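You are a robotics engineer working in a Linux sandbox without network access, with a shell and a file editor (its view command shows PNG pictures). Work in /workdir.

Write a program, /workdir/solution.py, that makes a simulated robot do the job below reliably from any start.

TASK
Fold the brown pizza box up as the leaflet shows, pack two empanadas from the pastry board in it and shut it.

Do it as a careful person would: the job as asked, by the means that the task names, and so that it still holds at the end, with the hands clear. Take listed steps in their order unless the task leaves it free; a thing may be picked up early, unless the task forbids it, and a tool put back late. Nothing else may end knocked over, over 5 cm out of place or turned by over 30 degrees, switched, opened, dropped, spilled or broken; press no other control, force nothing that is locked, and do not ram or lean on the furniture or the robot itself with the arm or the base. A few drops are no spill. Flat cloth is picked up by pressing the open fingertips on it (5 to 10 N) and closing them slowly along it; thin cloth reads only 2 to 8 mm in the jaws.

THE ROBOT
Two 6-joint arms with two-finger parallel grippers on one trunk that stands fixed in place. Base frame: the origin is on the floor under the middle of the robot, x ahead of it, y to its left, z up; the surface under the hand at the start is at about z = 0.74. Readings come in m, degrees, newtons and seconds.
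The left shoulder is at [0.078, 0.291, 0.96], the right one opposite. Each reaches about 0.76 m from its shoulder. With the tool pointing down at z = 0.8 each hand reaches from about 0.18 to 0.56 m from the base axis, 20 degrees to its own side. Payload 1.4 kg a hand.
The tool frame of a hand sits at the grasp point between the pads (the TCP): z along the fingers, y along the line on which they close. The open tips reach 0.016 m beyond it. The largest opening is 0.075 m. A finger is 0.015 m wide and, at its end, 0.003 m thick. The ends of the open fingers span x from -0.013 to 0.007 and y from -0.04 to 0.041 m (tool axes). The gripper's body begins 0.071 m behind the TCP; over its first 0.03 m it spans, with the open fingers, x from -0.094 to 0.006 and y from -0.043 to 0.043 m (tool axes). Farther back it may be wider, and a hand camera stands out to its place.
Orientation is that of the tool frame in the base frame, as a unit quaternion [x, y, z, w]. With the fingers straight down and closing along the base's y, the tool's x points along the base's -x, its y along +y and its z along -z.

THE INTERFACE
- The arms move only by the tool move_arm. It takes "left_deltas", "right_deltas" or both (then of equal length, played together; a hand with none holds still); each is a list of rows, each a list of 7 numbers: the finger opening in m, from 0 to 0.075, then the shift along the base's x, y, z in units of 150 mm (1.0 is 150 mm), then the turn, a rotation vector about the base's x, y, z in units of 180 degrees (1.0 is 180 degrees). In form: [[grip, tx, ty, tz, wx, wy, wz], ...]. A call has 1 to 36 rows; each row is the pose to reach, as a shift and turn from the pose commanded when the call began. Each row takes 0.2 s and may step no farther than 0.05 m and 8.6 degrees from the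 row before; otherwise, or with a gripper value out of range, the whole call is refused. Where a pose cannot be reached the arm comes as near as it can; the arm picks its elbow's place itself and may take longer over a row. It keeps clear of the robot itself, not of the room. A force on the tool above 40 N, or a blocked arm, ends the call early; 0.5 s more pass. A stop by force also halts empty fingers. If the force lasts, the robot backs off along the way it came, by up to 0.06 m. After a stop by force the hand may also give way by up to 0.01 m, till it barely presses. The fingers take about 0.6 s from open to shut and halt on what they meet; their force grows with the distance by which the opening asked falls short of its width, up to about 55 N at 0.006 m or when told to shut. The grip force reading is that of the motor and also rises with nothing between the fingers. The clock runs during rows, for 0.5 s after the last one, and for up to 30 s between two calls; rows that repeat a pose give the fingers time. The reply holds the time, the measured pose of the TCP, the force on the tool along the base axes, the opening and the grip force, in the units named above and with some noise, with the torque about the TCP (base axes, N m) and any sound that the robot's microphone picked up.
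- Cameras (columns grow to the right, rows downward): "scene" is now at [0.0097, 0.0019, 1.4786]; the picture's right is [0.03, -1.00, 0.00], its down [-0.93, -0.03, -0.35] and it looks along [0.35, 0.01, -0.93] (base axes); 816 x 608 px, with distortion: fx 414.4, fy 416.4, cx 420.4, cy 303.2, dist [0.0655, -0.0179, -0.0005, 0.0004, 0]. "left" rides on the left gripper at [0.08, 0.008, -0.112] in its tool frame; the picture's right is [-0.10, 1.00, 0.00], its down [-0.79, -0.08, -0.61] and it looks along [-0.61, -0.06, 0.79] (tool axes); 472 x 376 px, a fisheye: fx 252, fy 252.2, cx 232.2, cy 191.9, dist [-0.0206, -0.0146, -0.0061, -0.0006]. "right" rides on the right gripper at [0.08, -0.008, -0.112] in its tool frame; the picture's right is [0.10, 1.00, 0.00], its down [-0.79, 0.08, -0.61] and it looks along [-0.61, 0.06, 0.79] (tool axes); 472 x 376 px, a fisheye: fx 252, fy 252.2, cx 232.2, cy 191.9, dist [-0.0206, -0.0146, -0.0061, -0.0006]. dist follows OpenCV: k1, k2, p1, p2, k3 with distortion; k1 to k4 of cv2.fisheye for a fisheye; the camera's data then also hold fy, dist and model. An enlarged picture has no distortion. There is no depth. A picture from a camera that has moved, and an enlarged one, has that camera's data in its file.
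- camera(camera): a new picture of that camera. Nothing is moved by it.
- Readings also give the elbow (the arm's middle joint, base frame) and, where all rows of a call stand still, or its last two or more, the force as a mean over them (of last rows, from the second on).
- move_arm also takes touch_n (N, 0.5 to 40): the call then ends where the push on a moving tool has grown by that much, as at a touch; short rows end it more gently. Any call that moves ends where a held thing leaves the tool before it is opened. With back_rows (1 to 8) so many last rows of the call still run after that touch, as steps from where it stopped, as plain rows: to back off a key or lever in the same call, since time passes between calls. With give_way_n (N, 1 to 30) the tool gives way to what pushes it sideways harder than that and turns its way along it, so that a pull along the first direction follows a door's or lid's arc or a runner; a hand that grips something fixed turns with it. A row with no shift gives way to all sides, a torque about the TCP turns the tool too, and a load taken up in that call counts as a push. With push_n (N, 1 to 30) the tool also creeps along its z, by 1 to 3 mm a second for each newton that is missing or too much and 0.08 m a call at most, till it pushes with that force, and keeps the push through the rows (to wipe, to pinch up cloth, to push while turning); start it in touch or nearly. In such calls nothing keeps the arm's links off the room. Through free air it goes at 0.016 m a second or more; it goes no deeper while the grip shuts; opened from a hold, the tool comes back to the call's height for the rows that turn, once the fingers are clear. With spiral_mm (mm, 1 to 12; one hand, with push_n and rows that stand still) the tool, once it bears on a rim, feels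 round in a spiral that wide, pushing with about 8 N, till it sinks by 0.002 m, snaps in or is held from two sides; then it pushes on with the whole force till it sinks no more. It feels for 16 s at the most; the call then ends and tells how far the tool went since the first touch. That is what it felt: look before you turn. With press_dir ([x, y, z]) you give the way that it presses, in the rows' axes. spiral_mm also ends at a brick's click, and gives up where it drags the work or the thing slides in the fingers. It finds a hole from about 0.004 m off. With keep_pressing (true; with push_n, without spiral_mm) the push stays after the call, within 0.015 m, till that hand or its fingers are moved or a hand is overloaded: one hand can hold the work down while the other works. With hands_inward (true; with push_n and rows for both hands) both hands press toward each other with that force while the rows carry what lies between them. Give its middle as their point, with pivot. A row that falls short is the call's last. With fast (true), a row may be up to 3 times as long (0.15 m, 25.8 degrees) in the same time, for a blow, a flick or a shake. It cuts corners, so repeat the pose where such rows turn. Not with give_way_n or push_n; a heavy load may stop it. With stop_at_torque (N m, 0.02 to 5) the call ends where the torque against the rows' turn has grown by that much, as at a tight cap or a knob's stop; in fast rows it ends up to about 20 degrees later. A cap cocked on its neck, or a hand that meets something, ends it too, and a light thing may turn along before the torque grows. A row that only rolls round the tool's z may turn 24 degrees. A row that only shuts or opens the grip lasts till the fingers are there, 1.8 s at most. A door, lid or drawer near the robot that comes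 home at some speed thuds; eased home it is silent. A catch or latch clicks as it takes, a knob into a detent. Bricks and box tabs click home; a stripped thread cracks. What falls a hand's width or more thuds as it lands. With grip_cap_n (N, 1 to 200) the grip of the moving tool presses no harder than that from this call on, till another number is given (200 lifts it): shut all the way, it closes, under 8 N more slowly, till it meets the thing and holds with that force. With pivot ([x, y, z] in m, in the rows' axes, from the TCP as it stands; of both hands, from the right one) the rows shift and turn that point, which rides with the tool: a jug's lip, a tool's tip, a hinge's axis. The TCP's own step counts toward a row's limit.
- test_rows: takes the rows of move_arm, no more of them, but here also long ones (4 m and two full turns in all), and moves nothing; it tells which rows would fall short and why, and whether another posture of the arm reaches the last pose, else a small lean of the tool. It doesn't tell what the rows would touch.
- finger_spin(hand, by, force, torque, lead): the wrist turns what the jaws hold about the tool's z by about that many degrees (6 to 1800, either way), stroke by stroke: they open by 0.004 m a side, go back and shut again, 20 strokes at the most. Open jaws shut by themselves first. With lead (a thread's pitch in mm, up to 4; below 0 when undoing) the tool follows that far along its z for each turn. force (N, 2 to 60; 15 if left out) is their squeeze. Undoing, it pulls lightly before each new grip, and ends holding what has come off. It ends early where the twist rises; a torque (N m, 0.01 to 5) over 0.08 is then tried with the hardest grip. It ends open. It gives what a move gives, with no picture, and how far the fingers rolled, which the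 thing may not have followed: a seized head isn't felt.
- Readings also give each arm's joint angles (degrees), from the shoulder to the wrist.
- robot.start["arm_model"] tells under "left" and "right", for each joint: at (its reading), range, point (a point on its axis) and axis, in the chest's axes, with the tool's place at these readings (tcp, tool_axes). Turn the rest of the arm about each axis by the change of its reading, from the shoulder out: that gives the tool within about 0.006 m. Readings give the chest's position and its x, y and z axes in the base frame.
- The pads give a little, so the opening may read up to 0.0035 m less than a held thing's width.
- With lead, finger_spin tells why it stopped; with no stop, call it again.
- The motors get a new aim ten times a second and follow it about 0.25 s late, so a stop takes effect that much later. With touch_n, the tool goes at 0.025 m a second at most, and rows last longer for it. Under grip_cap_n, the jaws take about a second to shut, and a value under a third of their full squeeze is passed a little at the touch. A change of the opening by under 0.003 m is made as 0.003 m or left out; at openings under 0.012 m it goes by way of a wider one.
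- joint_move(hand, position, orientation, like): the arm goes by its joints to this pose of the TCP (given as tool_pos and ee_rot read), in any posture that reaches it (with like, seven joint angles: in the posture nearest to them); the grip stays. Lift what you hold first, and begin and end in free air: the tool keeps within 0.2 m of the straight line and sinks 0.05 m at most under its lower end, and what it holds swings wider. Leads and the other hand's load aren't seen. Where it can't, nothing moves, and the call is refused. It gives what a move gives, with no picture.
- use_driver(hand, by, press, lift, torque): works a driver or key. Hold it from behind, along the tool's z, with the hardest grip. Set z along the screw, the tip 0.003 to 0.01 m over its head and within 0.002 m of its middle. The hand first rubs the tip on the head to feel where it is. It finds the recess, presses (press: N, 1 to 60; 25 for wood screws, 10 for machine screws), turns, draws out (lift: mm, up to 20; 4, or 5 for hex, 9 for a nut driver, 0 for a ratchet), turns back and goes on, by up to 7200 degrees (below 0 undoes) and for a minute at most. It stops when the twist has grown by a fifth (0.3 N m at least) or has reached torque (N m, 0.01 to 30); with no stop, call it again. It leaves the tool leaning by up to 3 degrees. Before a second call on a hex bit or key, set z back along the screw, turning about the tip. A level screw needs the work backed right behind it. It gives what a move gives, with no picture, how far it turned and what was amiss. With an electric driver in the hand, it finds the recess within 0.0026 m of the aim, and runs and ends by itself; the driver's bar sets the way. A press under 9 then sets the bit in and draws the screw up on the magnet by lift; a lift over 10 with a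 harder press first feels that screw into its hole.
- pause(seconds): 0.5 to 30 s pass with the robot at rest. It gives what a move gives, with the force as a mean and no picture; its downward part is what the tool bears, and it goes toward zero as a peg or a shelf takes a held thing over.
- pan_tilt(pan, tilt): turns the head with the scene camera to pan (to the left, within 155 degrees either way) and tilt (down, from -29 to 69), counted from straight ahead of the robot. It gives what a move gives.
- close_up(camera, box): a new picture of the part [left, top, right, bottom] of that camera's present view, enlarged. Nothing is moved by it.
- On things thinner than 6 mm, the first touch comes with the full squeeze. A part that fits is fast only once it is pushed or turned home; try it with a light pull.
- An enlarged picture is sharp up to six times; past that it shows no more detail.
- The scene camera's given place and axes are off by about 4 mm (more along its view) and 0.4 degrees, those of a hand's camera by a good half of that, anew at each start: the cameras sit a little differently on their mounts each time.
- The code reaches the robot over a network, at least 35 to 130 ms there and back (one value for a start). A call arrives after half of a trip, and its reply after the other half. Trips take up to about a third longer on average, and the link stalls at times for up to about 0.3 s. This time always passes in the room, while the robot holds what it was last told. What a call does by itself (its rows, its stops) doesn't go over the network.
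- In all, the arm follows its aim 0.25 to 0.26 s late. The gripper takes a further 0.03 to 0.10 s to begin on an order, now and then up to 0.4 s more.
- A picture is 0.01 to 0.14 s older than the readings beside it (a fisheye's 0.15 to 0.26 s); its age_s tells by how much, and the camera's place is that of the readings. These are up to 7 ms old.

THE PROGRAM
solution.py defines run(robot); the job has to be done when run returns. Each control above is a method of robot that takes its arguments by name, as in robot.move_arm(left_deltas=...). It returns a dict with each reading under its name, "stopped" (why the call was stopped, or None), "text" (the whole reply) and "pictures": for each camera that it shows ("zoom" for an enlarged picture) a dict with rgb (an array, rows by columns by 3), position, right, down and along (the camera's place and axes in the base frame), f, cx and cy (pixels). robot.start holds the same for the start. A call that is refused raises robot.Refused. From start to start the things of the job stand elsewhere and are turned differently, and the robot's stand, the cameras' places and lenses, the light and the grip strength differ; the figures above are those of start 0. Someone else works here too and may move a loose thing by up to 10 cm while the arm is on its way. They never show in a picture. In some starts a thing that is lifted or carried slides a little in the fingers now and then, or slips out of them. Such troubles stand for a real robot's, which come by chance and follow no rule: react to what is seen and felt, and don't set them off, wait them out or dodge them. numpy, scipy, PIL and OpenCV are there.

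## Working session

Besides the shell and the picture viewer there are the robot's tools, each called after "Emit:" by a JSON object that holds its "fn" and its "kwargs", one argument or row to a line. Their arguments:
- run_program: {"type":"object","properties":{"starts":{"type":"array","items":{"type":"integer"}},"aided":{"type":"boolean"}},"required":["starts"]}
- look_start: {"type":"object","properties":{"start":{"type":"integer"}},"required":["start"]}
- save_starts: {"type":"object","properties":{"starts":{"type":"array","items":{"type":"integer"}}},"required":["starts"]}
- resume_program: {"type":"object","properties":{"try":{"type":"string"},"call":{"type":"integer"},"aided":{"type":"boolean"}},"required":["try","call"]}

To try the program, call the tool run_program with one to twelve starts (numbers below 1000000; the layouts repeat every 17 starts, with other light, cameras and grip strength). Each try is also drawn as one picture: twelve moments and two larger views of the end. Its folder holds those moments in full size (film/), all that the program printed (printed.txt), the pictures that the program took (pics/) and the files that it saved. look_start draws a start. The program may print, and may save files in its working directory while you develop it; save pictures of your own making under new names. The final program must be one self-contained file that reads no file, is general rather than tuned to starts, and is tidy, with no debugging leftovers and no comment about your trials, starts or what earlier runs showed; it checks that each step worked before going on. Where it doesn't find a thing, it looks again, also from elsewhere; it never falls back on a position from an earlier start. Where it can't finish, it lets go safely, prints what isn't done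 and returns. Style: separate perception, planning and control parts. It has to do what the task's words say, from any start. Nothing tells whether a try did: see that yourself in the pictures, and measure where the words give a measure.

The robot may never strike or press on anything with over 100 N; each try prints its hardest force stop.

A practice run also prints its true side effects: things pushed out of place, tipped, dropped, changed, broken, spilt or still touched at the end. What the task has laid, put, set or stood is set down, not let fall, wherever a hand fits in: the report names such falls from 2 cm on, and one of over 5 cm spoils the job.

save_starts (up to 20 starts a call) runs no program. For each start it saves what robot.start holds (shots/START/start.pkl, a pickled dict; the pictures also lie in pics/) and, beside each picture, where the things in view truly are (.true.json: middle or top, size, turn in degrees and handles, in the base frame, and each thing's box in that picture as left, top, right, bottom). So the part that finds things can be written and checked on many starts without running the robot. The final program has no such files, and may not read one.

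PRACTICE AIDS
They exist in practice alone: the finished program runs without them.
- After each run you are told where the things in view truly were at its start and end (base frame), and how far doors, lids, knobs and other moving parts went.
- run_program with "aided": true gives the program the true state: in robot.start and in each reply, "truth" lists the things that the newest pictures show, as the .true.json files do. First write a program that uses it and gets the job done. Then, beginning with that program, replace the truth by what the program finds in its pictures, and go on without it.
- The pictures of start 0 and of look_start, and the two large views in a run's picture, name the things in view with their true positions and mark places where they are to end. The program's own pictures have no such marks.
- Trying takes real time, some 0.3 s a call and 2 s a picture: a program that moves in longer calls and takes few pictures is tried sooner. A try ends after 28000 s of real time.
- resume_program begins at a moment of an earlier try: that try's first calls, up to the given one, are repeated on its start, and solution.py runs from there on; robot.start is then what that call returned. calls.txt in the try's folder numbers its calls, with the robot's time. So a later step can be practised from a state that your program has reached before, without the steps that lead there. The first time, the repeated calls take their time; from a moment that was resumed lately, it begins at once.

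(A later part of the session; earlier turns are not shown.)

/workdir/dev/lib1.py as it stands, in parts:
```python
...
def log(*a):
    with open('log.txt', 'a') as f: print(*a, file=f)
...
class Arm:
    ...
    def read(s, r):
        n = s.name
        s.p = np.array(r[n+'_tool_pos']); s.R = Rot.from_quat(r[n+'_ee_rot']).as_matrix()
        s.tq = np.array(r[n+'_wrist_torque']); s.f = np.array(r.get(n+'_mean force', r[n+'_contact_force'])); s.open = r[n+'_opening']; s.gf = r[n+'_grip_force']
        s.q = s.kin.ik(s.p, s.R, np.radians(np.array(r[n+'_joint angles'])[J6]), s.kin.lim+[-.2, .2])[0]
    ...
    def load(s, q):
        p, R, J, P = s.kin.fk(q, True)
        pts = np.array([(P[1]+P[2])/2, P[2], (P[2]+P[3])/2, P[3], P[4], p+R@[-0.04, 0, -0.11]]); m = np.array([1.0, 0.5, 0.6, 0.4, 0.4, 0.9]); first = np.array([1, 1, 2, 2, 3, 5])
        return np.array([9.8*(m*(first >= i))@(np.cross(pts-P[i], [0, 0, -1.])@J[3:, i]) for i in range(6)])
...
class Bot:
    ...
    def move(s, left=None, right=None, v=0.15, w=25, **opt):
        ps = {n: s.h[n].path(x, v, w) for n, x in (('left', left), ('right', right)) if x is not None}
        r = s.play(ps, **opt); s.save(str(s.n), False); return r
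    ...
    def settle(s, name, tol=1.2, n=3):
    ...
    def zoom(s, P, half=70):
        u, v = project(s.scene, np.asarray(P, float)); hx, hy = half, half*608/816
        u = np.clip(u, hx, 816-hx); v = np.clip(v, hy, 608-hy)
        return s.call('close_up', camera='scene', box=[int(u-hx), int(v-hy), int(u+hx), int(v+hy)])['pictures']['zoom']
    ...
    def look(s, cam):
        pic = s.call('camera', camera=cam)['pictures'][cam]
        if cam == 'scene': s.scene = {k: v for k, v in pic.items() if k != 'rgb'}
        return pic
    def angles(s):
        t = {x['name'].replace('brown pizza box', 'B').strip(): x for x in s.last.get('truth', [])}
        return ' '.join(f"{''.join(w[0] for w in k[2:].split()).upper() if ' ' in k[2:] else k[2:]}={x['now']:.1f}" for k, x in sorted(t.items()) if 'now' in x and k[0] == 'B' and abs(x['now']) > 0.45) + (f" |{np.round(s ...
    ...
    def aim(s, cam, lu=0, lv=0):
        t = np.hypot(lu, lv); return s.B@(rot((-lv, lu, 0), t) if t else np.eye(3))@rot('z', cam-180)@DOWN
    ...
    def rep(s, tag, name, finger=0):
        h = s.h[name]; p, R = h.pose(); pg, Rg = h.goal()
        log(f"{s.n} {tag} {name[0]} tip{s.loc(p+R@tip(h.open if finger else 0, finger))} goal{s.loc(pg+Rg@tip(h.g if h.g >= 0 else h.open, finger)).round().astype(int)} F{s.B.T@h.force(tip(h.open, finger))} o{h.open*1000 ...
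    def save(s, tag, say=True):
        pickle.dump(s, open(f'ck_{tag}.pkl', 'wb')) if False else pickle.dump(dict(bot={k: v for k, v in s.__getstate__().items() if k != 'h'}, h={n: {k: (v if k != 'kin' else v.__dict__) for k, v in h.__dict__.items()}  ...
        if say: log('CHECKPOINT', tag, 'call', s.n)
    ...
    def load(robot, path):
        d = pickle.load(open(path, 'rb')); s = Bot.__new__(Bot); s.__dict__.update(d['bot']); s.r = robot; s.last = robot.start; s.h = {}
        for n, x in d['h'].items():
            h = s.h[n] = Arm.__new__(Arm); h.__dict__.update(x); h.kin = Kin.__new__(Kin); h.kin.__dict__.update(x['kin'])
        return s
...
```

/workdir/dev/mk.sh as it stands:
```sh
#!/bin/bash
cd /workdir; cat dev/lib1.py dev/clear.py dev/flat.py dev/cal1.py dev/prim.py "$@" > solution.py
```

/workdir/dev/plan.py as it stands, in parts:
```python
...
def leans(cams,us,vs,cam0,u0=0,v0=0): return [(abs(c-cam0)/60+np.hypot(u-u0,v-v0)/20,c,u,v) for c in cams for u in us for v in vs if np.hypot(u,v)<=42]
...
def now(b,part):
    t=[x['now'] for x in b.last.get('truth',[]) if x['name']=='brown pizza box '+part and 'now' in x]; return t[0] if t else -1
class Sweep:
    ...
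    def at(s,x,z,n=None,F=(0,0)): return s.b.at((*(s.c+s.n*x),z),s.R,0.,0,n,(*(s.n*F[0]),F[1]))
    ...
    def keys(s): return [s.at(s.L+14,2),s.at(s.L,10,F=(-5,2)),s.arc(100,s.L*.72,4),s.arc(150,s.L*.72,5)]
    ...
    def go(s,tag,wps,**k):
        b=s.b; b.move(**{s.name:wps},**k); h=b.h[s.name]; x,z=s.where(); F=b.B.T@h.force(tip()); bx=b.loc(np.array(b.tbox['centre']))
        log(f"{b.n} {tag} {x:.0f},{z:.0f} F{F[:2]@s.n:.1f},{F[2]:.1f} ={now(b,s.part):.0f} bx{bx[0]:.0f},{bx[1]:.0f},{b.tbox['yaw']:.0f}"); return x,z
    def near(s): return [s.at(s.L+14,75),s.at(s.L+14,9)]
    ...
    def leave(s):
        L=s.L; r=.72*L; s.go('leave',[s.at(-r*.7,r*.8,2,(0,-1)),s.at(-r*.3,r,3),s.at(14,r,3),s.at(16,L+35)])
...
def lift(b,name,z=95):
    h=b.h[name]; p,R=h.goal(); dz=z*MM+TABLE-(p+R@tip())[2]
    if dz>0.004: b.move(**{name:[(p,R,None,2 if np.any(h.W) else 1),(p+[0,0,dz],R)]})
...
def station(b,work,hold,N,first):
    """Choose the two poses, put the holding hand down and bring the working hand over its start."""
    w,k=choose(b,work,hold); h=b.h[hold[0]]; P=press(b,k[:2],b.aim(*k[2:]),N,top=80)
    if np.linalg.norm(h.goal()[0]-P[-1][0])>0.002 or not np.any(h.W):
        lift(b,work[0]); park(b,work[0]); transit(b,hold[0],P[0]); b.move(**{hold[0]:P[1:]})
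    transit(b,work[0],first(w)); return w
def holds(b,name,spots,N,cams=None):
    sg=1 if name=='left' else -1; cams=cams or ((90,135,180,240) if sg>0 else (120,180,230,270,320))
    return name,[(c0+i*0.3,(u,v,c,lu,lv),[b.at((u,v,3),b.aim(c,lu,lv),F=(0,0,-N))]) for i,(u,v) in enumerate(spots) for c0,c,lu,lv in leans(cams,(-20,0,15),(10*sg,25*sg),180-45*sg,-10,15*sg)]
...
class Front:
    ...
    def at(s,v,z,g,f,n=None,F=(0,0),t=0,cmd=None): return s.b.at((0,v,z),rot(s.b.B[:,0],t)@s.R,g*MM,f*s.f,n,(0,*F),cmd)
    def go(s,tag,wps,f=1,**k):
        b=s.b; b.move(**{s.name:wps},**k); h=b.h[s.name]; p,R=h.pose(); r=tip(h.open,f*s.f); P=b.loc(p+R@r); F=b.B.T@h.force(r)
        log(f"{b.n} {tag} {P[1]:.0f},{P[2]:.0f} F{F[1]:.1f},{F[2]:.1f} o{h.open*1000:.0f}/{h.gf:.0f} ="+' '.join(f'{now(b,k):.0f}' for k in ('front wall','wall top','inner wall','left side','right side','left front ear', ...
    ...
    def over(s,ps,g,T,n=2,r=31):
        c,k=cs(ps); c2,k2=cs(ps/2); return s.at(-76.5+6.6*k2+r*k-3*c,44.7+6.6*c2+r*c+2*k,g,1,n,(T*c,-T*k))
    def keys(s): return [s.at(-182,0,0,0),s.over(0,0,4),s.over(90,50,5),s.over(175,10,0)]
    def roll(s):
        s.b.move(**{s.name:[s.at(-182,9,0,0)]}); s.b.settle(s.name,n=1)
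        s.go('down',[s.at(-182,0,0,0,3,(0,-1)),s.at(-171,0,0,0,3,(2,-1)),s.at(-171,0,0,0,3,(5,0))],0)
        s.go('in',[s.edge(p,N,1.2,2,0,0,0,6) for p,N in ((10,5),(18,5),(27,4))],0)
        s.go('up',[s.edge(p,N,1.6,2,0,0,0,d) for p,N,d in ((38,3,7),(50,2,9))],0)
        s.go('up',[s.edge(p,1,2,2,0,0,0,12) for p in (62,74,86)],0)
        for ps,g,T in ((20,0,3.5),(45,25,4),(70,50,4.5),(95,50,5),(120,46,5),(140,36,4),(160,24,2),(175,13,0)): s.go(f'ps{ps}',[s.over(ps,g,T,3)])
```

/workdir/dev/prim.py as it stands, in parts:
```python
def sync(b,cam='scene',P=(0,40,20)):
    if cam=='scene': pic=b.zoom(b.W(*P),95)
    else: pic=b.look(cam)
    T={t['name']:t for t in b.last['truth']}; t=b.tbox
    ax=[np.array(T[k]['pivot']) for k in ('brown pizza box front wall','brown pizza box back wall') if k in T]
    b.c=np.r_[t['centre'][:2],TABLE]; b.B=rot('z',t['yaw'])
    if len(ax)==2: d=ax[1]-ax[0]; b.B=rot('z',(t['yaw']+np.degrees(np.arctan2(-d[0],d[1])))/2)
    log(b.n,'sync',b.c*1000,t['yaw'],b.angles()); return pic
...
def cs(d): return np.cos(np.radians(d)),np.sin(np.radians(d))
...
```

View /workdir/pics/s.png

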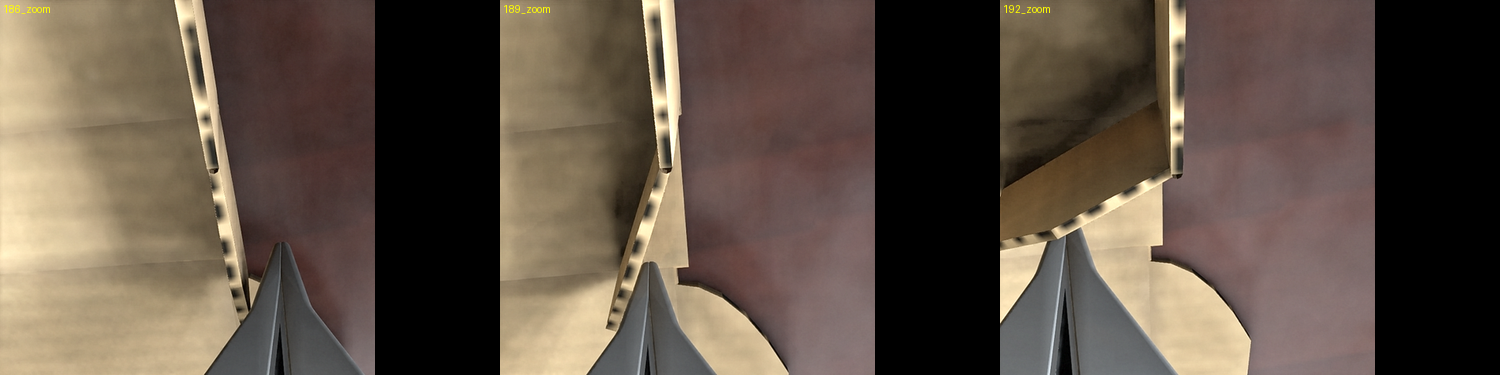

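```bash
cd /workdir; cat dev/e28.py; cat dev/e30.py; cat dev/clear.py; cat dev/dry.py; cat dev/cal1.py; sed -n 25,62p runs/035_start16/log.txt
```

```text
def front(b):
    W=[(c0,(c,lu,lv),Front(b,b.aim(c,lu,lv)).keys()) for c0,c,lu,lv in leans((180,),(-25,-12,0),(0,),180)]
    f=Front(b,b.aim(*station(b,('right',W),holds(b,'left',[(0,35),(0,50)],24),24,lambda w:Front(b,b.aim(*w)).at(-182,85,0,0))))
    sync(b,'right'); f.roll(); b.zoom(b.W(0,-60,20),50)
    f.go('shut',[f.over(180,9,0,4)[:2]+(-1,4)],grip_cap_n=20); b.zoom(b.W(0,-60,20),50)
    f.go('open',[f.at(-73,20,40,0,3),f.at(-73,90,40,0)],grip_cap_n=200); b.look('right'); log(b.angles()); b.save('front')
def run(robot):
    b=Bot.load(robot,'/workdir/runs/009_start16/ck_cal.pkl')
    for c,n,L,cam,nm in (((0,-123),(0,-1),44.6,180,'inner wall'),((81.5,0),(1,0),43.2,90,'right side'),((77.3,200),(1,0),34.7,90,'right lid wing'),((0,262.5),(0,1),33.8,180,'lid flap'),((-77.3,200),(-1,0),34.7,90,'left lid wing'),((-81.5,20),(-1,0),43.2,90,'left side')):
        f=Flap(b,'left',c,n,L,b.aim(cam,0,0)); f.part=nm; f.first(tmax=33 if nm=='inner wall' else 29)
    sync(b,'left'); b.save('six')
    for sg,part in ((1,'right side'),(-1,'left side')):
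        mk=lambda v,c,lu,lv: Sweep(b,'left',(81.5*sg,v),(sg,0),43.2,b.aim(c,lu,lv),part)
        W=[(c0+abs(v-10)/50,(v,c,lu,lv),mk(v,c,lu,lv).keys()) for v in (10,40) for c0,c,lu,lv in leans((90,135,180,225,270) if sg>0 else (70,90,270),(0,12*sg),(0,15,30),90,8*sg)]
        f=mk(*station(b,('left',W),holds(b,'right',[(0,-15),(-20*sg,-15),(0,-40),(-20*sg,-40)],24),24,lambda w:mk(*w).near()[0]))
        b.move(left=f.near()[1:]); b.settle('left',n=1); f.run(res=15,last=142,hold=15); f.leave()
    lift(b,'left'); sync(b,'left'); b.save('sides')
    for sv in (1,-1):
        for su in (1,-1): ear(b,su,sv,last=162)
    b.save('ears'); front(b)
def front(b):
    W=[(c0,(c,lu,lv),Front(b,b.aim(c,lu,lv)).keys()) for c0,c,lu,lv in leans((180,),(-25,-12,0),(0,),180)]
    f=Front(b,b.aim(*station(b,('right',W),holds(b,'left',[(0,35),(0,50)],24),24,lambda w:Front(b,b.aim(*w)).at(-182,85,0,0))))
    sync(b,'right'); f.roll(); b.zoom(b.W(0,-60,20),50)
    f.go('shut',[f.over(180,9,0,4)[:2]+(-1,4)],grip_cap_n=20); b.zoom(b.W(0,-60,20),50)
    f.go('open',[f.at(-73,20,40,0,3),f.at(-73,90,40,0)],grip_cap_n=200); b.look('right'); log(b.angles()); b.save('front')
def run(robot):
    b=Bot.load(robot,'/workdir/runs/009_start16/ck_cal.pkl')
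    for c,n,L,cam,nm in (((0,-123),(0,-1),44.6,180,'inner wall'),((81.5,0),(1,0),43.2,90,'right side'),((77.3,200),(1,0),34.7,90,'right lid wing'),((0,262.5),(0,1),33.8,180,'lid flap'),((-77.3,200),(-1,0),34.7,90,'left lid wing'),((-81.5,20),(-1,0),43.2,90,'left side')):
        f=Flap(b,'left',c,n,L,b.aim(cam,0,0)); f.part=nm; f.first(tmax=30 if nm=='inner wall' else 26)
    transit(b,'left',b.at((0,330,150),b.aim(130))); sync(b,P=(0,100,20)); b.save('six')
from scipy.spatial import cKDTree
def _box(x,y,z,d=12):
    ax=[np.linspace(a,b,max(2,int(np.ceil((b-a)/d))+1)) for a,b in (x,y,z)]; G=np.stack(np.meshgrid(*ax,indexing='ij'),-1); m=np.ones(G.shape[:3],bool); m[1:-1,1:-1,1:-1]=False
    return G[m]
def _tube(x,r,z0,z1): return np.array([(x+r*np.cos(a),r*np.sin(a),z) for a in np.arange(0,6.28,0.35) for z in np.arange(z0,z1+1,12)])
BODY=np.vstack([_box((-94,6),(-43,43),(-101,-71)),_tube(-44,42,-190,-105),_box((55,103),(-28,28),(-140,-98)),_box((0,55),(-20,20),(-140,-115))])*MM
FINGER=np.array([(x,th,z) for z,x0,t in ((16,1,2),(4,-7,3.5),(-8,-16,5),(-20,-27,8),(-32,-40,13),(-44,-55,18),(-56,-72,22)) for x in np.linspace(x0,6,2+int((6-x0)/14)) for th in (0,t)])*MM
def hand_points(p,R,g):
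    f=FINGER+[0,g/2,0]; return np.vstack([BODY,f,f*[1,-1,1]])@R.T+p
def arm_points(kin,q,g):
    p,R,_,P=kin.fk(q,True); w=p+R@[-0.044,0,-0.19]; t=np.linspace(0,1,9)[:,None]
    return hand_points(p,R,g),np.vstack([P[1]+(P[2]-P[1])*t,P[2]+(P[3]-P[2])*t,P[3]+(w-P[3])*t[::2]])
def clearance(a,b,r=0.04):
    ta,tb=cKDTree(a[0]),cKDTree(b[0])
    return min(ta.query(b[0],distance_upper_bound=0.15)[0].min(),ta.query(b[1])[0].min()-r,tb.query(a[1])[0].min()-r,cKDTree(a[1]).query(b[1])[0].min()-2*r)
import sys,pickle,json,os,numpy as np
st=int(sys.argv[1]); os.makedirs('/tmp/dry',exist_ok=True); src=open('/workdir/solution.py').read(); os.chdir('/tmp/dry'); open('log.txt','w')
G={}; exec(compile(src,'solution.py','exec'),G); Rot=G['Rot']
start=pickle.load(open(f'/workdir/shots/{st}/start.pkl','rb')); start['truth']=json.load(open(f'/workdir/shots/{st}/pics/000_scene.true.json'))['things']
class Fake:
    Refused=Exception
    def __init__(s): s.start=start; s.t=0; s.n=0
    def reply(s,b):
        r=dict(start); r['text']=''; r['truth']=start['truth']
        for n,h in b.h.items():
            q=h.qd-h.off+G['PLAY']*h.side; p,R=h.kin.fk(q); r[n+'_tool_pos']=p; r[n+'_ee_rot']=Rot.from_matrix(R).as_quat(); r[n+'_joint angles']=np.insert(np.degrees(q),2,0); r[n+'_opening']=h.g if h.g>=0 else 0.066
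        r['pictures']=dict(start['pictures'],zoom=start['pictures']['scene']); return r
    def __getattr__(s,name):
        def f(**k):
            b=sys._getframe(1).f_locals['s']; s.n+=1
            if name=='move_arm': s.t+=0.6+0.2*len(k.get('left_deltas') or k['right_deltas'])
            return s.reply(b)
        return f
G['DRY']=True; G['truth']=lambda b,k:(_ for _ in ()).throw(IndexError()); G['observe']=lambda *a,**k:None; G['calibrate']=lambda *a,**k:None; G['DRY']=True
f=Fake(); G['run'](f); print('dry ok',f.n,'calls',round(f.t),'s')
def coarse(rgb,cam,R,c):
    img=cv2.GaussianBlur(card_image(rgb),(0,0),1.5); P0,N0,E=outline_samples(8); best=(-1e9,)
    o=np.asarray(cam['position']); P=P0@R.T+c; N=N0@R.T
    ui=np.stack(project(cam,P-0.004*N),1); uo=np.stack(project(cam,P+0.004*N),1); m=np.array([cam['cx'],cam['cy']])
    for a in np.arange(-8,8.1,2):
        M=rot('z',a)[:2,:2]
        for dx in range(-32,33,3):
            dy=np.arange(-32,33,3)[:,None]; A=(ui-m)@M.T+m; B=(uo-m)@M.T+m
            s=np.clip(sample(img,A[:,0]+dx+0*dy,A[:,1]+dy)-sample(img,B[:,0]+dx+0*dy,B[:,1]+dy),-1,2).sum(1)
            if s.max()>best[0]: best=(s.max(),a,dx,dy[s.argmax(),0])
    _,a,dx,dy=best
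    Q=rexp(np.array(cam['along'])*np.radians(a)+np.array(cam['down'])*dx/cam['f']-np.array(cam['right'])*dy/cam['f'])
    return Q@R,o+Q@(c-o)
def observe(b,name):
    h=b.h[name]; cam=b.look(name); c0=b.W(0,0,3); R0=b.B
    R,c=coarse(cam['rgb'],cam,R0,c0); R,c,i=fit_pose(cam['rgb'],cam,R,c,6,(8,6,4,3,2))
    Q=R0@R.T; h.obs.append(dict(q=h.q.copy(),side=h.side.copy(),p=c0+Q@(h.p-c),R=Q@h.R,n=i['n']))
def calibrate(h):
    pri=np.r_[[0.04]*6,[0.002]*3,[0.004]*3]
    def res(x):
        out=[]
        for o in h.obs:
            p,R=h.kin.fk(o['q']+x[:6]-PLAY*o['side']); p=p+R@x[6:9]; R=R@rexp(x[9:12])
            out.append(np.r_[(o['p']-p)*1000,np.degrees(rvec(o['R']@R.T))*3])
        return np.array(out)
    x=least_squares(lambda x:np.r_[res(x).ravel(),0.7*x/pri],np.zeros(12),x_scale=pri).x
    h.qd=h.qd+x[:6]-h.off; h.off=x[:6]; h.mount=x[6:9]
    log(h.name,'off',np.degrees(h.off),'mount',h.mount*1000,'rms',res(x).std(0),[o['n'] for o in h.obs])
PARK={'left':[0.3,0.45,0.95],'right':[0.3,-0.3,0.95]}
def begin(robot):
    b=Bot(robot); T={t['name']:t for t in robot.start['truth']}; t=T['brown pizza box']
    b.c=np.r_[t['centre'][:2],TABLE]; b.B=rot('z',t['yaw'])
    b.move(left=[(PARK['left'],DOWN)],right=[(PARK['right'],DOWN)])
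    for name,poses in (('left',[((-20,40,90),90,0,20),((20,20,70),170,-10,0),((-40,0,70),240,0,0),((0,60,80),130,-20,10)]),('right',[((-20,-50,90),140,0,-25),((-10,-30,70),200,-15,-25),((-40,-60,70),290,-10,-20),((-20,-80,80),230,-20,-20)])):
        for uvz,cam,lu,lv in poses:
            b.move(**{name:[b.at(uvz,b.aim(cam,lu,lv),0.075)]}); b.settle(name,n=1); observe(b,name)
        calibrate(b.h[name]); b.move(**{name:[(b.h[name].goal()[0]+[0,0,0.04],),(PARK[name],DOWN)]})
    return b
75 down A-23,-2.2 B51,-3.5 o74/0 =0 bx0
76 shut A-19,-3.1 B45,-1.6 o64/7 =3 bx1
77  16 t6 g65 A-32,-1.1 B30,5.4 o62/15 =13 bx1
78  50 t24 g59 A-34,1.6 B-34,1.6 o0/24 =0 bx3
79 rel A-26,8.0 B48,18.8 o75/0 =0 bx4
83 sync [391. 151. 740.] -5.0 RS=7.9 WT=1.4 |[0 0 2]-5,0
86 down A-18,-0.6 B56,-2.8 o74/0 =0 bx0
87 shut A-11,-0.8 B50,-0.1 o62/6 =4 bx2
88  16 t8 g62 A-22,1.6 B38,10.0 o61/14 =15 bx2
89  45 t29 g58 A-16,2.3 B1,10.5 o19/0 =10 bx4
90 rel A-14,8.3 B60,21.1 o75/0 =10 bx4
92 sync [387. 150. 740.] -6.0 LS=10.2 RS=7.9 WT=1.4 |[0 0 2]-6,0
CHECKPOINT six call 92
choose 24 ((10, 90, 0, 0), (-20, -15, 270, -20, -25)) 46
100 down 41,2 F-5.2,-0.9 =8 bx0,0,-6
101 up34 41,11 F-6.7,-0.3 =21 bx0,0,-6
102 up58 36,18 F-5.9,1.8 =30 bx0,0,-6
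103 up70 32,25 F-4.9,1.5 =42 bx0,0,-6
104  50>76 T3.9 21,34 F-4.7,1.3 =61 bx0,0,-6
105  67>93 T4.6 4,40 F-4.6,-1.7 =84 bx0,0,-6
106  90>116 T4.7 -20,32 F-3.3,-2.8 =122 bx0,0,-6
107 flat -26,28 F-2.3,-5.6 =135 bx0,0,-6
109 leave 18,80 F0.1,-0.5 =81 bx0,0,-6
choose 22 ((40, 90, 0, 15), (20, -40, 230, 0, -25)) 106
118 down 45,2 F-6.4,-2.9 =10 bx0,0,-6
119 up34 42,10 F-6.0,4.0 =20 bx0,0,-6
120 up58 37,19 F-4.5,5.1 =34 bx1,1,-6
121 up70 32,25 F-4.3,2.6 =44 bx1,1,-6
122  49>75 T3.9 26,30 F-5.5,0.1 =55 bx1,1,-6
123  59>85 T5.2 14,36 F-7.0,-4.7 =73 bx1,1,-7
124  77>103 T5.7 -14,36 F-5.2,-2.6 =112 bx1,1,-7
125  116>134 T4.7 -24,28 F-3.5,-3.9 =136 bx2,1,-7
126 flat -25,26 F-3.9,-6.2 =140 bx2,1,-7
128 leave 14,78 F0.3,0.4 =84 bx2,1,-7
130 sync [389. 151. 740.] -7.0 LBE=-0.7 LFE=-0.7 LS=84.1 RBE=-1.1 RFE=-1.1 RS=80.9 WT=1.4 |[0 0 1]-7,0
CHECKPOINT sides call 130
choose 30 ((270, 10, 0), (0, -95, 230, -20, -25)) 7
138 right back ear 90.0 91.1 [45.7 78.2 24.8]
```

```bash
cd /workdir; cat > dev/p2.py <<'EOF'
def ear_path(b,su,sv,key,angles,r=45,z=11,scoop=14):
    out=[]
    for e in angles:
        c,k=cs(e); d=np.array([-su*k,sv*c]); t=np.array([-su*c,-sv*k]); P=np.array([81.5*su,73.5*sv])+r*d-4*t
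        R=b.aim(key[0],*(np.array(key[1:])-scoop*t))
        out.append(b.at((*P,z),R,0.,0,2,(*(t*(1.0 if e>0 else 0)),0)))
    return out
def ear(b,su,sv,start=-20,last=168):
    name,other=('right','left') if sv<0 else ('left','right'); part=('right' if su>0 else 'left')+(' front ear' if sv<0 else ' back ear')
    W=[(c0,(c,lu,lv),ear_path(b,su,sv,(c,lu,lv),(start,90,last))) for c0,c,lu,lv in leans((90,115,125,135) if sv<0 else (230,250,270),(-10,0,6),(0,12*sv),180+90*sv)]
    top=lambda w:ear_path(b,su,sv,w,(start,),z=85)[0]
    w=station(b,(name,W),holds(b,other,[(0,-sv*95)],20),20,top)
    b.move(**{name:[ear_path(b,su,sv,w,(start,))[0][:3]]}); b.settle(name,n=1)
    for A in (np.linspace(start,90,6)[1:],np.linspace(90,last,5)[1:]):
        b.move(**{name:ear_path(b,su,sv,w,A)}); b.rep(part,name)
    b.move(**{name:ear_path(b,su,sv,w,(145,120,95,75))+[ear_path(b,su,sv,w,(65,),z=85)[0][:3]]}); log(b.angles())
    return w
def side(b,sg,res,peak=152):
    part='right side' if sg>0 else 'left side'
    mk=lambda v,c,lu,lv: Sweep(b,'left',(81.5*sg,v),(sg,0),43.2,b.aim(c,lu,lv),part)
    W=[(c0+abs(v-10)/50,(v,c,lu,lv),mk(v,c,lu,lv).keys()) for v in (10,40) for c0,c,lu,lv in leans((90,135,180,225,270) if sg>0 else (70,90,270),(0,12*sg),(0,15,30),90,8*sg)]
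    f=mk(*station(b,('left',W),holds(b,'right',[(0,-15),(-20*sg,-15),(0,-40),(-20*sg,-40)],24),24,lambda w:mk(*w).near()[0]))
    b.move(left=f.near()[1:]); b.settle('left',n=1); f.run(res=res,last=142,hold=0.5)
    for N in (8,11,14,17,20):
        c,k=cs(peak); x,z=f.go(f'N{N}',[f.at(33*c+1.5*k,1.5+33*k-1.5*c,3,(-N*.25,-N))])
        if now(b,part)>peak-2: break
    f.leave()
def repush(b,su,w,v=-35):
    R=b.aim(w[0],8*su,w[2]); name='right'
    b.move(right=[b.at((112*su,v,80),R),b.at((108*su,v,32),R),b.at((86*su,v,32),R,n=3),b.at((83*su,v,32),R,n=3,F=(-3*su,0,0))]); b.rep('push',name)
    b.move(right=[b.at((87*su,v,32),R,n=3),b.at((100*su,v,34),R,n=3),b.at((100*su,v,85),R)]); log(b.angles())
def front(b):
    W=[(c0,(c,lu,lv),Front(b,b.aim(c,lu,lv)).keys()) for c0,c,lu,lv in leans((180,),(-25,-12,0),(0,),180)]
    f=Front(b,b.aim(*station(b,('right',W),holds(b,'left',[(0,35),(0,50)],24),24,lambda w:Front(b,b.aim(*w)).at(-182,85,0,0))))
    sync(b,'right'); b.save('prefront'); f.roll(); b.zoom(b.W(0,-60,20),50)
    f.go('shut',[f.over(180,9,0,4)[:2]+(-1,4)],grip_cap_n=20); b.zoom(b.W(0,-60,20),50)
    f.go('open',[f.at(-73,20,40,0,3),f.at(-73,90,40,0)],grip_cap_n=200); b.look('right'); log(b.angles()); b.save('front')
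EOF
cat > dev/e32.py <<'EOF'
def run(robot):
    b=Bot.load(robot,'/workdir/runs/037_start16/ck_six.pkl')
    side(b,1,9); side(b,-1,14); lift(b,'left'); sync(b,'left'); b.save('sides')
    for su in (1,-1): ear(b,su,1)
    for su in (1,-1): w=ear(b,su,-1); repush(b,su,w)
    b.save('ears'); front(b)
EOF
bash dev/mk.sh dev/plan.py dev/p2.py dev/e32.py; timeout 500 python3 dev/dry.py 16; grep choose /tmp/dry/log.txt; tail -3 runs/037_start16/log.txt
```

```text
call 128 clear 19 row 2/3
call 129 clear 19 row 0/3
call 130 clear 19 row 0/3
call 131 clear 19 row 0/3
call 132 clear 19 row 0/3
choose 24 ((10, 90, 0, 0), (-20, -15, 270, -20, -25)) 46
choose 22 ((40, 90, 0, 15), (20, -40, 230, 0, -25)) 106
choose 34 ((270, 0, 0), (0, -95, 180, -20, -25)) 20
87 rel A-19,8.3 B56,20.0 o75/0 =14 bx2
91 sync [388. 150. 740.] -6.0 LLW=18.1 LF=18.2 RLW=5.1 |[0 0 1]-6,0
CHECKPOINT six call 91Traceback (most recent call last):
  File "/workdir/dev/dry.py", line 20, in <module>
    f=Fake(); G['run'](f); print('dry ok',f.n,'calls',round(f.t),'s')
              ~~~~~~~~^^^
  File "solution.py", line 508, in run
    for su in (1,-1): ear(b,su,1)
                      ~~~^^^^^^^^
  File "solution.py", line 479, in ear
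    w=station(b,(name,W),holds(b,other,[(0,-sv*95)],20),20,top)
  File "solution.py", line 432, in station
    transit(b,work[0],first(w)); return w
    ~~~~~~~^^^^^^^^^^^^^^^^^^^^
  File "solution.py", line 417, in transit
    q1=h.solve(wp[0],wp[1],h.kin.at); out=np.array([1 if name=='left' else -1,0,0,0,0,0])*0.45
  File "solution.py", line 75, in solve
    if not ok: raise Unreachable(f'{s.name} {p*1000} {np.degrees(q)}')
               ^^^^^^^^^^^^^^^^^^^^^^^^^^^^^^^^^^^^^^^^^^^^^^^^^^^^^^^
Unreachable: left [502.9 257.1 840.8] [ 2.  60.1 46.8 85.5 95.7 86.7]
```

```bash
cd /workdir; python3 - <<'EOF'
s=open('dev/p2.py').read()
s=s.replace("W=[(c0,(c,lu,lv),ear_path(b,su,sv,(c,lu,lv),(start,90,last))) for c0,c,lu,lv in leans((90,115,125,135) if sv<0 else (230,250,270),(-10,0,6),(0,12*sv),180+90*sv)]","W=[(c0,(c,lu,lv),ear_path(b,su,sv,(c,lu,lv),(start,65),z=85,scoop=0)+ear_path(b,su,sv,(c,lu,lv),(start,90,last))) for c0,c,lu,lv in leans((90,115,125,135) if sv<0 else (230,250,270),(-10,0,6),(0,12*sv),180+90*sv)]")
s=s.replace("top=lambda w:ear_path(b,su,sv,w,(start,),z=85)[0]","top=lambda w:ear_path(b,su,sv,w,(start,),z=85,scoop=0)[0]")
s=s.replace("[ear_path(b,su,sv,w,(65,),z=85)[0][:3]]","[ear_path(b,su,sv,w,(65,),z=85,scoop=0)[0][:3]]")
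open('dev/p2.py','w').write(s)
EOF
bash dev/mk.sh dev/plan.py dev/p2.py dev/e32.py; timeout 500 python3 dev/dry.py 16 2>&1 | tail -12; grep choose /tmp/dry/log.txt
```

```text
  File "solution.py", line 497, in repush
    b.move(right=[b.at((112*su,v,80),R),b.at((108*su,v,32),R),b.at((86*su,v,32),R,n=3),b.at((83*su,v,32),R,n=3,F=(-3*su,0,0))]); b.rep('push',name)
    ~~~~~~^^^^^^^^^^^^^^^^^^^^^^^^^^^^^^^^^^^^^^^^^^^^^^^^^^^^^^^^^^^^^^^^^^^^^^^^^^^^^^^^^^^^^^^^^^^^^^^^^^^^^^^^^^^^^^^^^^^^^
  File "solution.py", line 123, in move
    ps = {n: s.h[n].path(x, v, w) for n, x in (('left', left), ('right', right)) if x is not None}
             ~~~~~~~~~~~^^^^^^^^^
  File "solution.py", line 87, in path
    q = s.solve(p+(p1-p)*t, rexp(rv*t)@R, q); out.append((q, g+(g1-g)*t if g1 > -0.5 and g > -0.5 else g1, W+(W1-W)*t))
  File "solution.py", line 75, in solve
    if not ok: raise Unreachable(f'{s.name} {p*1000} {np.degrees(q)}')
               ^^^^^^^^^^^^^^^^^^^^^^^^^^^^^^^^^^^^^^^^^^^^^^^^^^^^^^^
Unreachable: right [478.1  85.7 836. ] [35.1 76.3 18.8 79.4 78.7 96.7]
choose 24 ((10, 90, 0, 0), (-20, -15, 270, -20, -25)) 46
choose 22 ((40, 90, 0, 15), (20, -40, 230, 0, -25)) 106
choose 34 ((270, 0, 0), (0, -95, 180, -20, -25)) 20
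choose 18 ((270, 0, 0), (0, -95, 230, 0, -25)) 5
choose 39 ((125, -10, -12), (0, 95, 135, 0, 25)) 27
```

```bash
cd /workdir; sed -i 's/R=b.aim(w\[0\],8\*su,w\[2\]); name/R=b.aim(*w); name/' dev/p2.py
bash dev/mk.sh dev/plan.py dev/p2.py dev/e32.py; timeout 500 python3 dev/dry.py 16 2>&1 | tail -12; grep choose /tmp/dry/log.txt
```

```text
  File "/workdir/dev/dry.py", line 20, in <module>
    f=Fake(); G['run'](f); print('dry ok',f.n,'calls',round(f.t),'s')
              ~~~~~~~~^^^
  File "solution.py", line 509, in run
    for su in (1,-1): w=ear(b,su,-1); repush(b,su,w)
                        ~~~^^^^^^^^^
  File "solution.py", line 479, in ear
    w=station(b,(name,W),holds(b,other,[(0,-sv*95)],20),20,top)
  File "solution.py", line 429, in station
    w,k=choose(b,work,hold); h=b.h[hold[0]]; P=press(b,k[:2],b.aim(*k[2:]),N,top=80)
                                                       ~^^^^
TypeError: 'NoneType' object is not subscriptable
choose 24 ((10, 90, 0, 0), (-20, -15, 270, -20, -25)) 46
choose 22 ((40, 90, 0, 15), (20, -40, 230, 0, -25)) 106
choose 34 ((270, 0, 0), (0, -95, 180, -20, -25)) 20
choose 18 ((270, 0, 0), (0, -95, 230, 0, -25)) 5
choose 39 ((125, -10, -12), (0, 95, 135, 0, 25)) 27
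choose -1000 (None, None) 24
```

```bash
cd /workdir; sed -i 's/leans((90,115,125,135) if sv<0 else (230,250,270),(-10,0,6),(0,12\*sv),180+90\*sv)/leans((90,115,125,135,150) if sv<0 else (230,250,270),(-10,0,6,14),(0,12*sv,-8*sv),180+90*sv)/' dev/p2.py
bash dev/mk.sh dev/plan.py dev/p2.py dev/e32.py; timeout 500 python3 dev/dry.py 16 2>&1 | tail -12; grep choose /tmp/dry/log.txt
```

```text
  File "/workdir/dev/dry.py", line 20, in <module>
    f=Fake(); G['run'](f); print('dry ok',f.n,'calls',round(f.t),'s')
              ~~~~~~~~^^^
  File "solution.py", line 509, in run
    for su in (1,-1): w=ear(b,su,-1); repush(b,su,w)
                        ~~~^^^^^^^^^
  File "solution.py", line 479, in ear
    w=station(b,(name,W),holds(b,other,[(0,-sv*95)],20),20,top)
  File "solution.py", line 429, in station
    w,k=choose(b,work,hold); h=b.h[hold[0]]; P=press(b,k[:2],b.aim(*k[2:]),N,top=80)
                                                       ~^^^^
TypeError: 'NoneType' object is not subscriptable
choose 24 ((10, 90, 0, 0), (-20, -15, 270, -20, -25)) 46
choose 22 ((40, 90, 0, 15), (20, -40, 230, 0, -25)) 106
choose 34 ((270, 0, 0), (0, -95, 180, -20, -25)) 26
choose 18 ((270, 0, 0), (0, -95, 230, 0, -25)) 5
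choose 39 ((125, -10, -12), (0, 95, 135, 0, 25)) 54
choose -1000 (None, None) 60
```

```bash
cd /workdir; sed -i 's/(-10,0,6,14),(0,12\*sv,-8\*sv)/(-10,0,6,14,22),(0,12*sv,-8*sv)/' dev/p2.py
bash dev/mk.sh dev/plan.py dev/p2.py dev/e32.py; timeout 500 python3 dev/dry.py 16 2>&1 | tail -12; grep choose /tmp/dry/log.txt;  python3 dev/top.py; ls pics | head -30
```

```text
call 128 clear 19 row 2/3
call 129 clear 19 row 0/3
call 130 clear 19 row 0/3
call 131 clear 19 row 0/3
call 132 clear 19 row 0/3
call 153 clear 18 row 7/8
call 154 clear 20 row 0/13
call 165 clear 18 row 7/12
call 166 clear 18 row 3/10
call 194 clear 20 row 1/3
dry ok 112 calls 235 s
choose 24 ((10, 90, 0, 0), (-20, -15, 270, -20, -25)) 46
choose 22 ((40, 90, 0, 15), (20, -40, 230, 0, -25)) 106
choose 34 ((270, 0, 0), (0, -95, 180, -20, -25)) 26
choose 18 ((270, 0, 0), (0, -95, 230, 0, -25)) 5
choose 39 ((125, -10, -12), (0, 95, 135, 0, 25)) 57
choose 32 ((125, 22, -12), (0, 95, 135, 0, 10)) 70
choose 19 ((180, -12, 0), (0, 50, 135, -20, 25)) 9
0 box [0.261, 0.141] -39.0 past [ 242. -183.] -87
1 box [0.357, 0.154] 29.0
2 box [0.512, -0.047] 29.0 past [-208. -191.] -181
3 box [0.393, 0.173] -12.0
4 box [0.274, 0.017] -13.0 past [  90. -296.] -98
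5 box [0.465, 0.065] -13.0 past [ 187. -243.] -67
6 box [0.473, 0.114] -34.0
7 box [0.488, 0.172] 32.0 past [-241. -249.] 76
8 box [0.459, 0.096] -12.0 past [ 132. -300.] -87
9 box [0.426, 0.262] 5.0
10 box [0.322, 0.086] 1.0 past [ -25. -283.] 101
11 box [0.399, 0.126] 29.0
12 box [0.333, 0.183] -6.0 past [  69. -374.] 36
13 box [0.474, 0.149] 20.0 past [-163. -274.] -86
14 box [0.478, 0.168] -5.0
15 box [0.442, 0.24] 3.0
16 box [0.387, 0.152] -6.0 past [  18. -314.] 130
dict_keys(['brown pizza box', 'empanada', 'brown pizza box inside', 'pastry board', 'brown pizza box left side', 'brown pizza box left front ear', 'brown pizza box front wall', 'brown pizza box wall top', 'brown pizza box inner wall', 'brown pizza box left back ear', 'brown pizza box back wall', 'brown pizza box right side', 'brown pizza box right front ear', 'brown pizza box right back ear', 'brown pizza box left lid wing']) None
leaf.png
leaf2.png
rect.png
s.png
sheet0.png
sheet1.png
sheet2.png
sheet3.png
sheet4.png
sheetall.png
```

Emit:
{"fn": "resume_program", "kwargs": {
  "try": "runs/037_start16",
  "call": 91,
  "aided": true
}}

```text
start 16: the program ran to its end; ended at 455 s after 116 calls; force stops 0; side effects: empanada box is still touched; picture: runs/039_start16/film.png
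truly, at the start (base frame, m): brown pizza box middle [0.387, 0.152, 0.741], turned -6.0 degrees; empanada middle [0.333, -0.188, 0.769], turned 117.0 degrees; brown pizza box inside top [0.387, 0.153, 0.743], turned -6.0 degrees; empanada middle [0.41, -0.136, 0.769], turned 129.0 degrees; pastry board middle [0.372, -0.162, 0.747], turned 124.0 degrees; brown pizza box left side middle [0.285, 0.163, 0.741], turned to 0.0 degrees (shut 90.0, open 0.0); brown pizza box left front ear middle [0.274, 0.063, 0.741], turned to -0.0 degrees (shut 90.0, open 0.0); brown pizza box front wall middle [0.377, 0.054, 0.741], turned to -0.0 degrees (shut 90.0, open 0.0); brown pizza box wall top middle [0.374, 0.029, 0.741], turned to -0.0 degrees (shut 90.0, open 0.0); brown pizza box inner wall middle [0.372, 0.005, 0.741], turned to 0.0 degrees (shut 90.0, open 0.0); brown pizza box left back ear middle [0.295, 0.26, 0.741], turned to 0.0 degrees (shut 90.0, open 0.0); brown pizza box back wall middle [0.398, 0.249, 0.741], turned to -0.0 degrees (shut 90.0, open 0.0); brown pizza box right side middle [0.49, 0.141, 0.741], turned to 0.0 degrees (shut 90.0, open 0.0); brown pizza box right front ear middle [0.479, 0.041, 0.741], turned to -0.0 degrees (shut 90.0, open 0.0); brown pizza box right back ear middle [0.5, 0.238, 0.741], turned to 0.0 degrees (shut 90.0, open 0.0); brown pizza box left lid wing middle [0.315, 0.354, 0.741], turned to 0.0 degrees (shut 90.0, open 0.0)
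truly, at the end (base frame, m): brown pizza box middle [0.391, 0.149, 0.741], turned -5.0 degrees; empanada middle [0.333, -0.188, 0.769], turned 117.0 degrees; brown pizza box inside top [0.391, 0.151, 0.743], turned -5.0 degrees; empanada middle [0.41, -0.136, 0.769], turned 129.0 degrees; brown pizza box back wall middle [0.4, 0.247, 0.742], turned to 0.0 degrees (shut 90.0, open 0.0); brown pizza box inner wall middle [0.383, 0.066, 0.792], turned to 51.9 degrees (shut 90.0, open 0.0); brown pizza box left back ear middle [0.338, 0.229, 0.766], turned to 87.6 degrees (shut 90.0, open 0.0); brown pizza box right back ear middle [0.457, 0.218, 0.765], turned to 87.4 degrees (shut 90.0, open 0.0); brown pizza box wall top middle [0.381, 0.047, 0.778], turned to 47.6 degrees (shut 90.0, open 0.0); brown pizza box front wall middle [0.382, 0.06, 0.758], turned to 50.9 degrees (shut 90.0, open 0.0); brown pizza box left side middle [0.307, 0.158, 0.763], turned to 82.4 degrees (shut 90.0, open 0.0); brown pizza box right side middle [0.474, 0.142, 0.763], turned to 85.4 degrees (shut 90.0, open 0.0); brown pizza box left front ear middle [0.284, 0.063, 0.761], turned to -32.1 degrees (shut 90.0, open 0.0); brown pizza box lid middle [0.409, 0.34, 0.742], turned to -0.0 degrees (shut 90.0, open 0.0); brown pizza box left lid wing middle [0.317, 0.351, 0.747], turned to 18.0 degrees (shut 90.0, open 0.0); brown pizza box right lid wing middle [0.502, 0.334, 0.743], turned to 5.1 degrees (shut 90.0, open 0.0)
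truly, parts that move: brown pizza box left side turns from 90 (shut) to 0 (open) degrees: 0 at the start, 0 to 152.4 on the way, 82.4 at the end; brown pizza box left front ear turns from 90 (shut) to 0 (open) degrees: -0 at the start, -61.9 to 0.1 on the way, -32.1 at the end; brown pizza box front wall turns from 90 (shut) to 0 (open) degrees: -0 at the start, -0 to 89.4 on the way, 50.9 at the end; brown pizza box wall top turns from 90 (shut) to 0 (open) degrees: -0 at the start, -0 to 88.2 on the way, 47.6 at the end; brown pizza box inner wall turns from 90 (shut) to 0 (open) degrees: 0 at the start, 0 to 99.6 on the way, 51.9 at the end; brown pizza box left back ear turns from 90 (shut) to 0 (open) degrees: 0 at the start, -48.2 to 170.9 on the way, 87.6 at the end; brown pizza box back wall turns from 90 (shut) to 0 (open) degrees: -0 at the start, -0.2 to 0.1 on the way, 0 at the end; brown pizza box right side turns from 90 (shut) to 0 (open) degrees: 0 at the start, 0 to 147.2 on the way, 85.4 at the end
```

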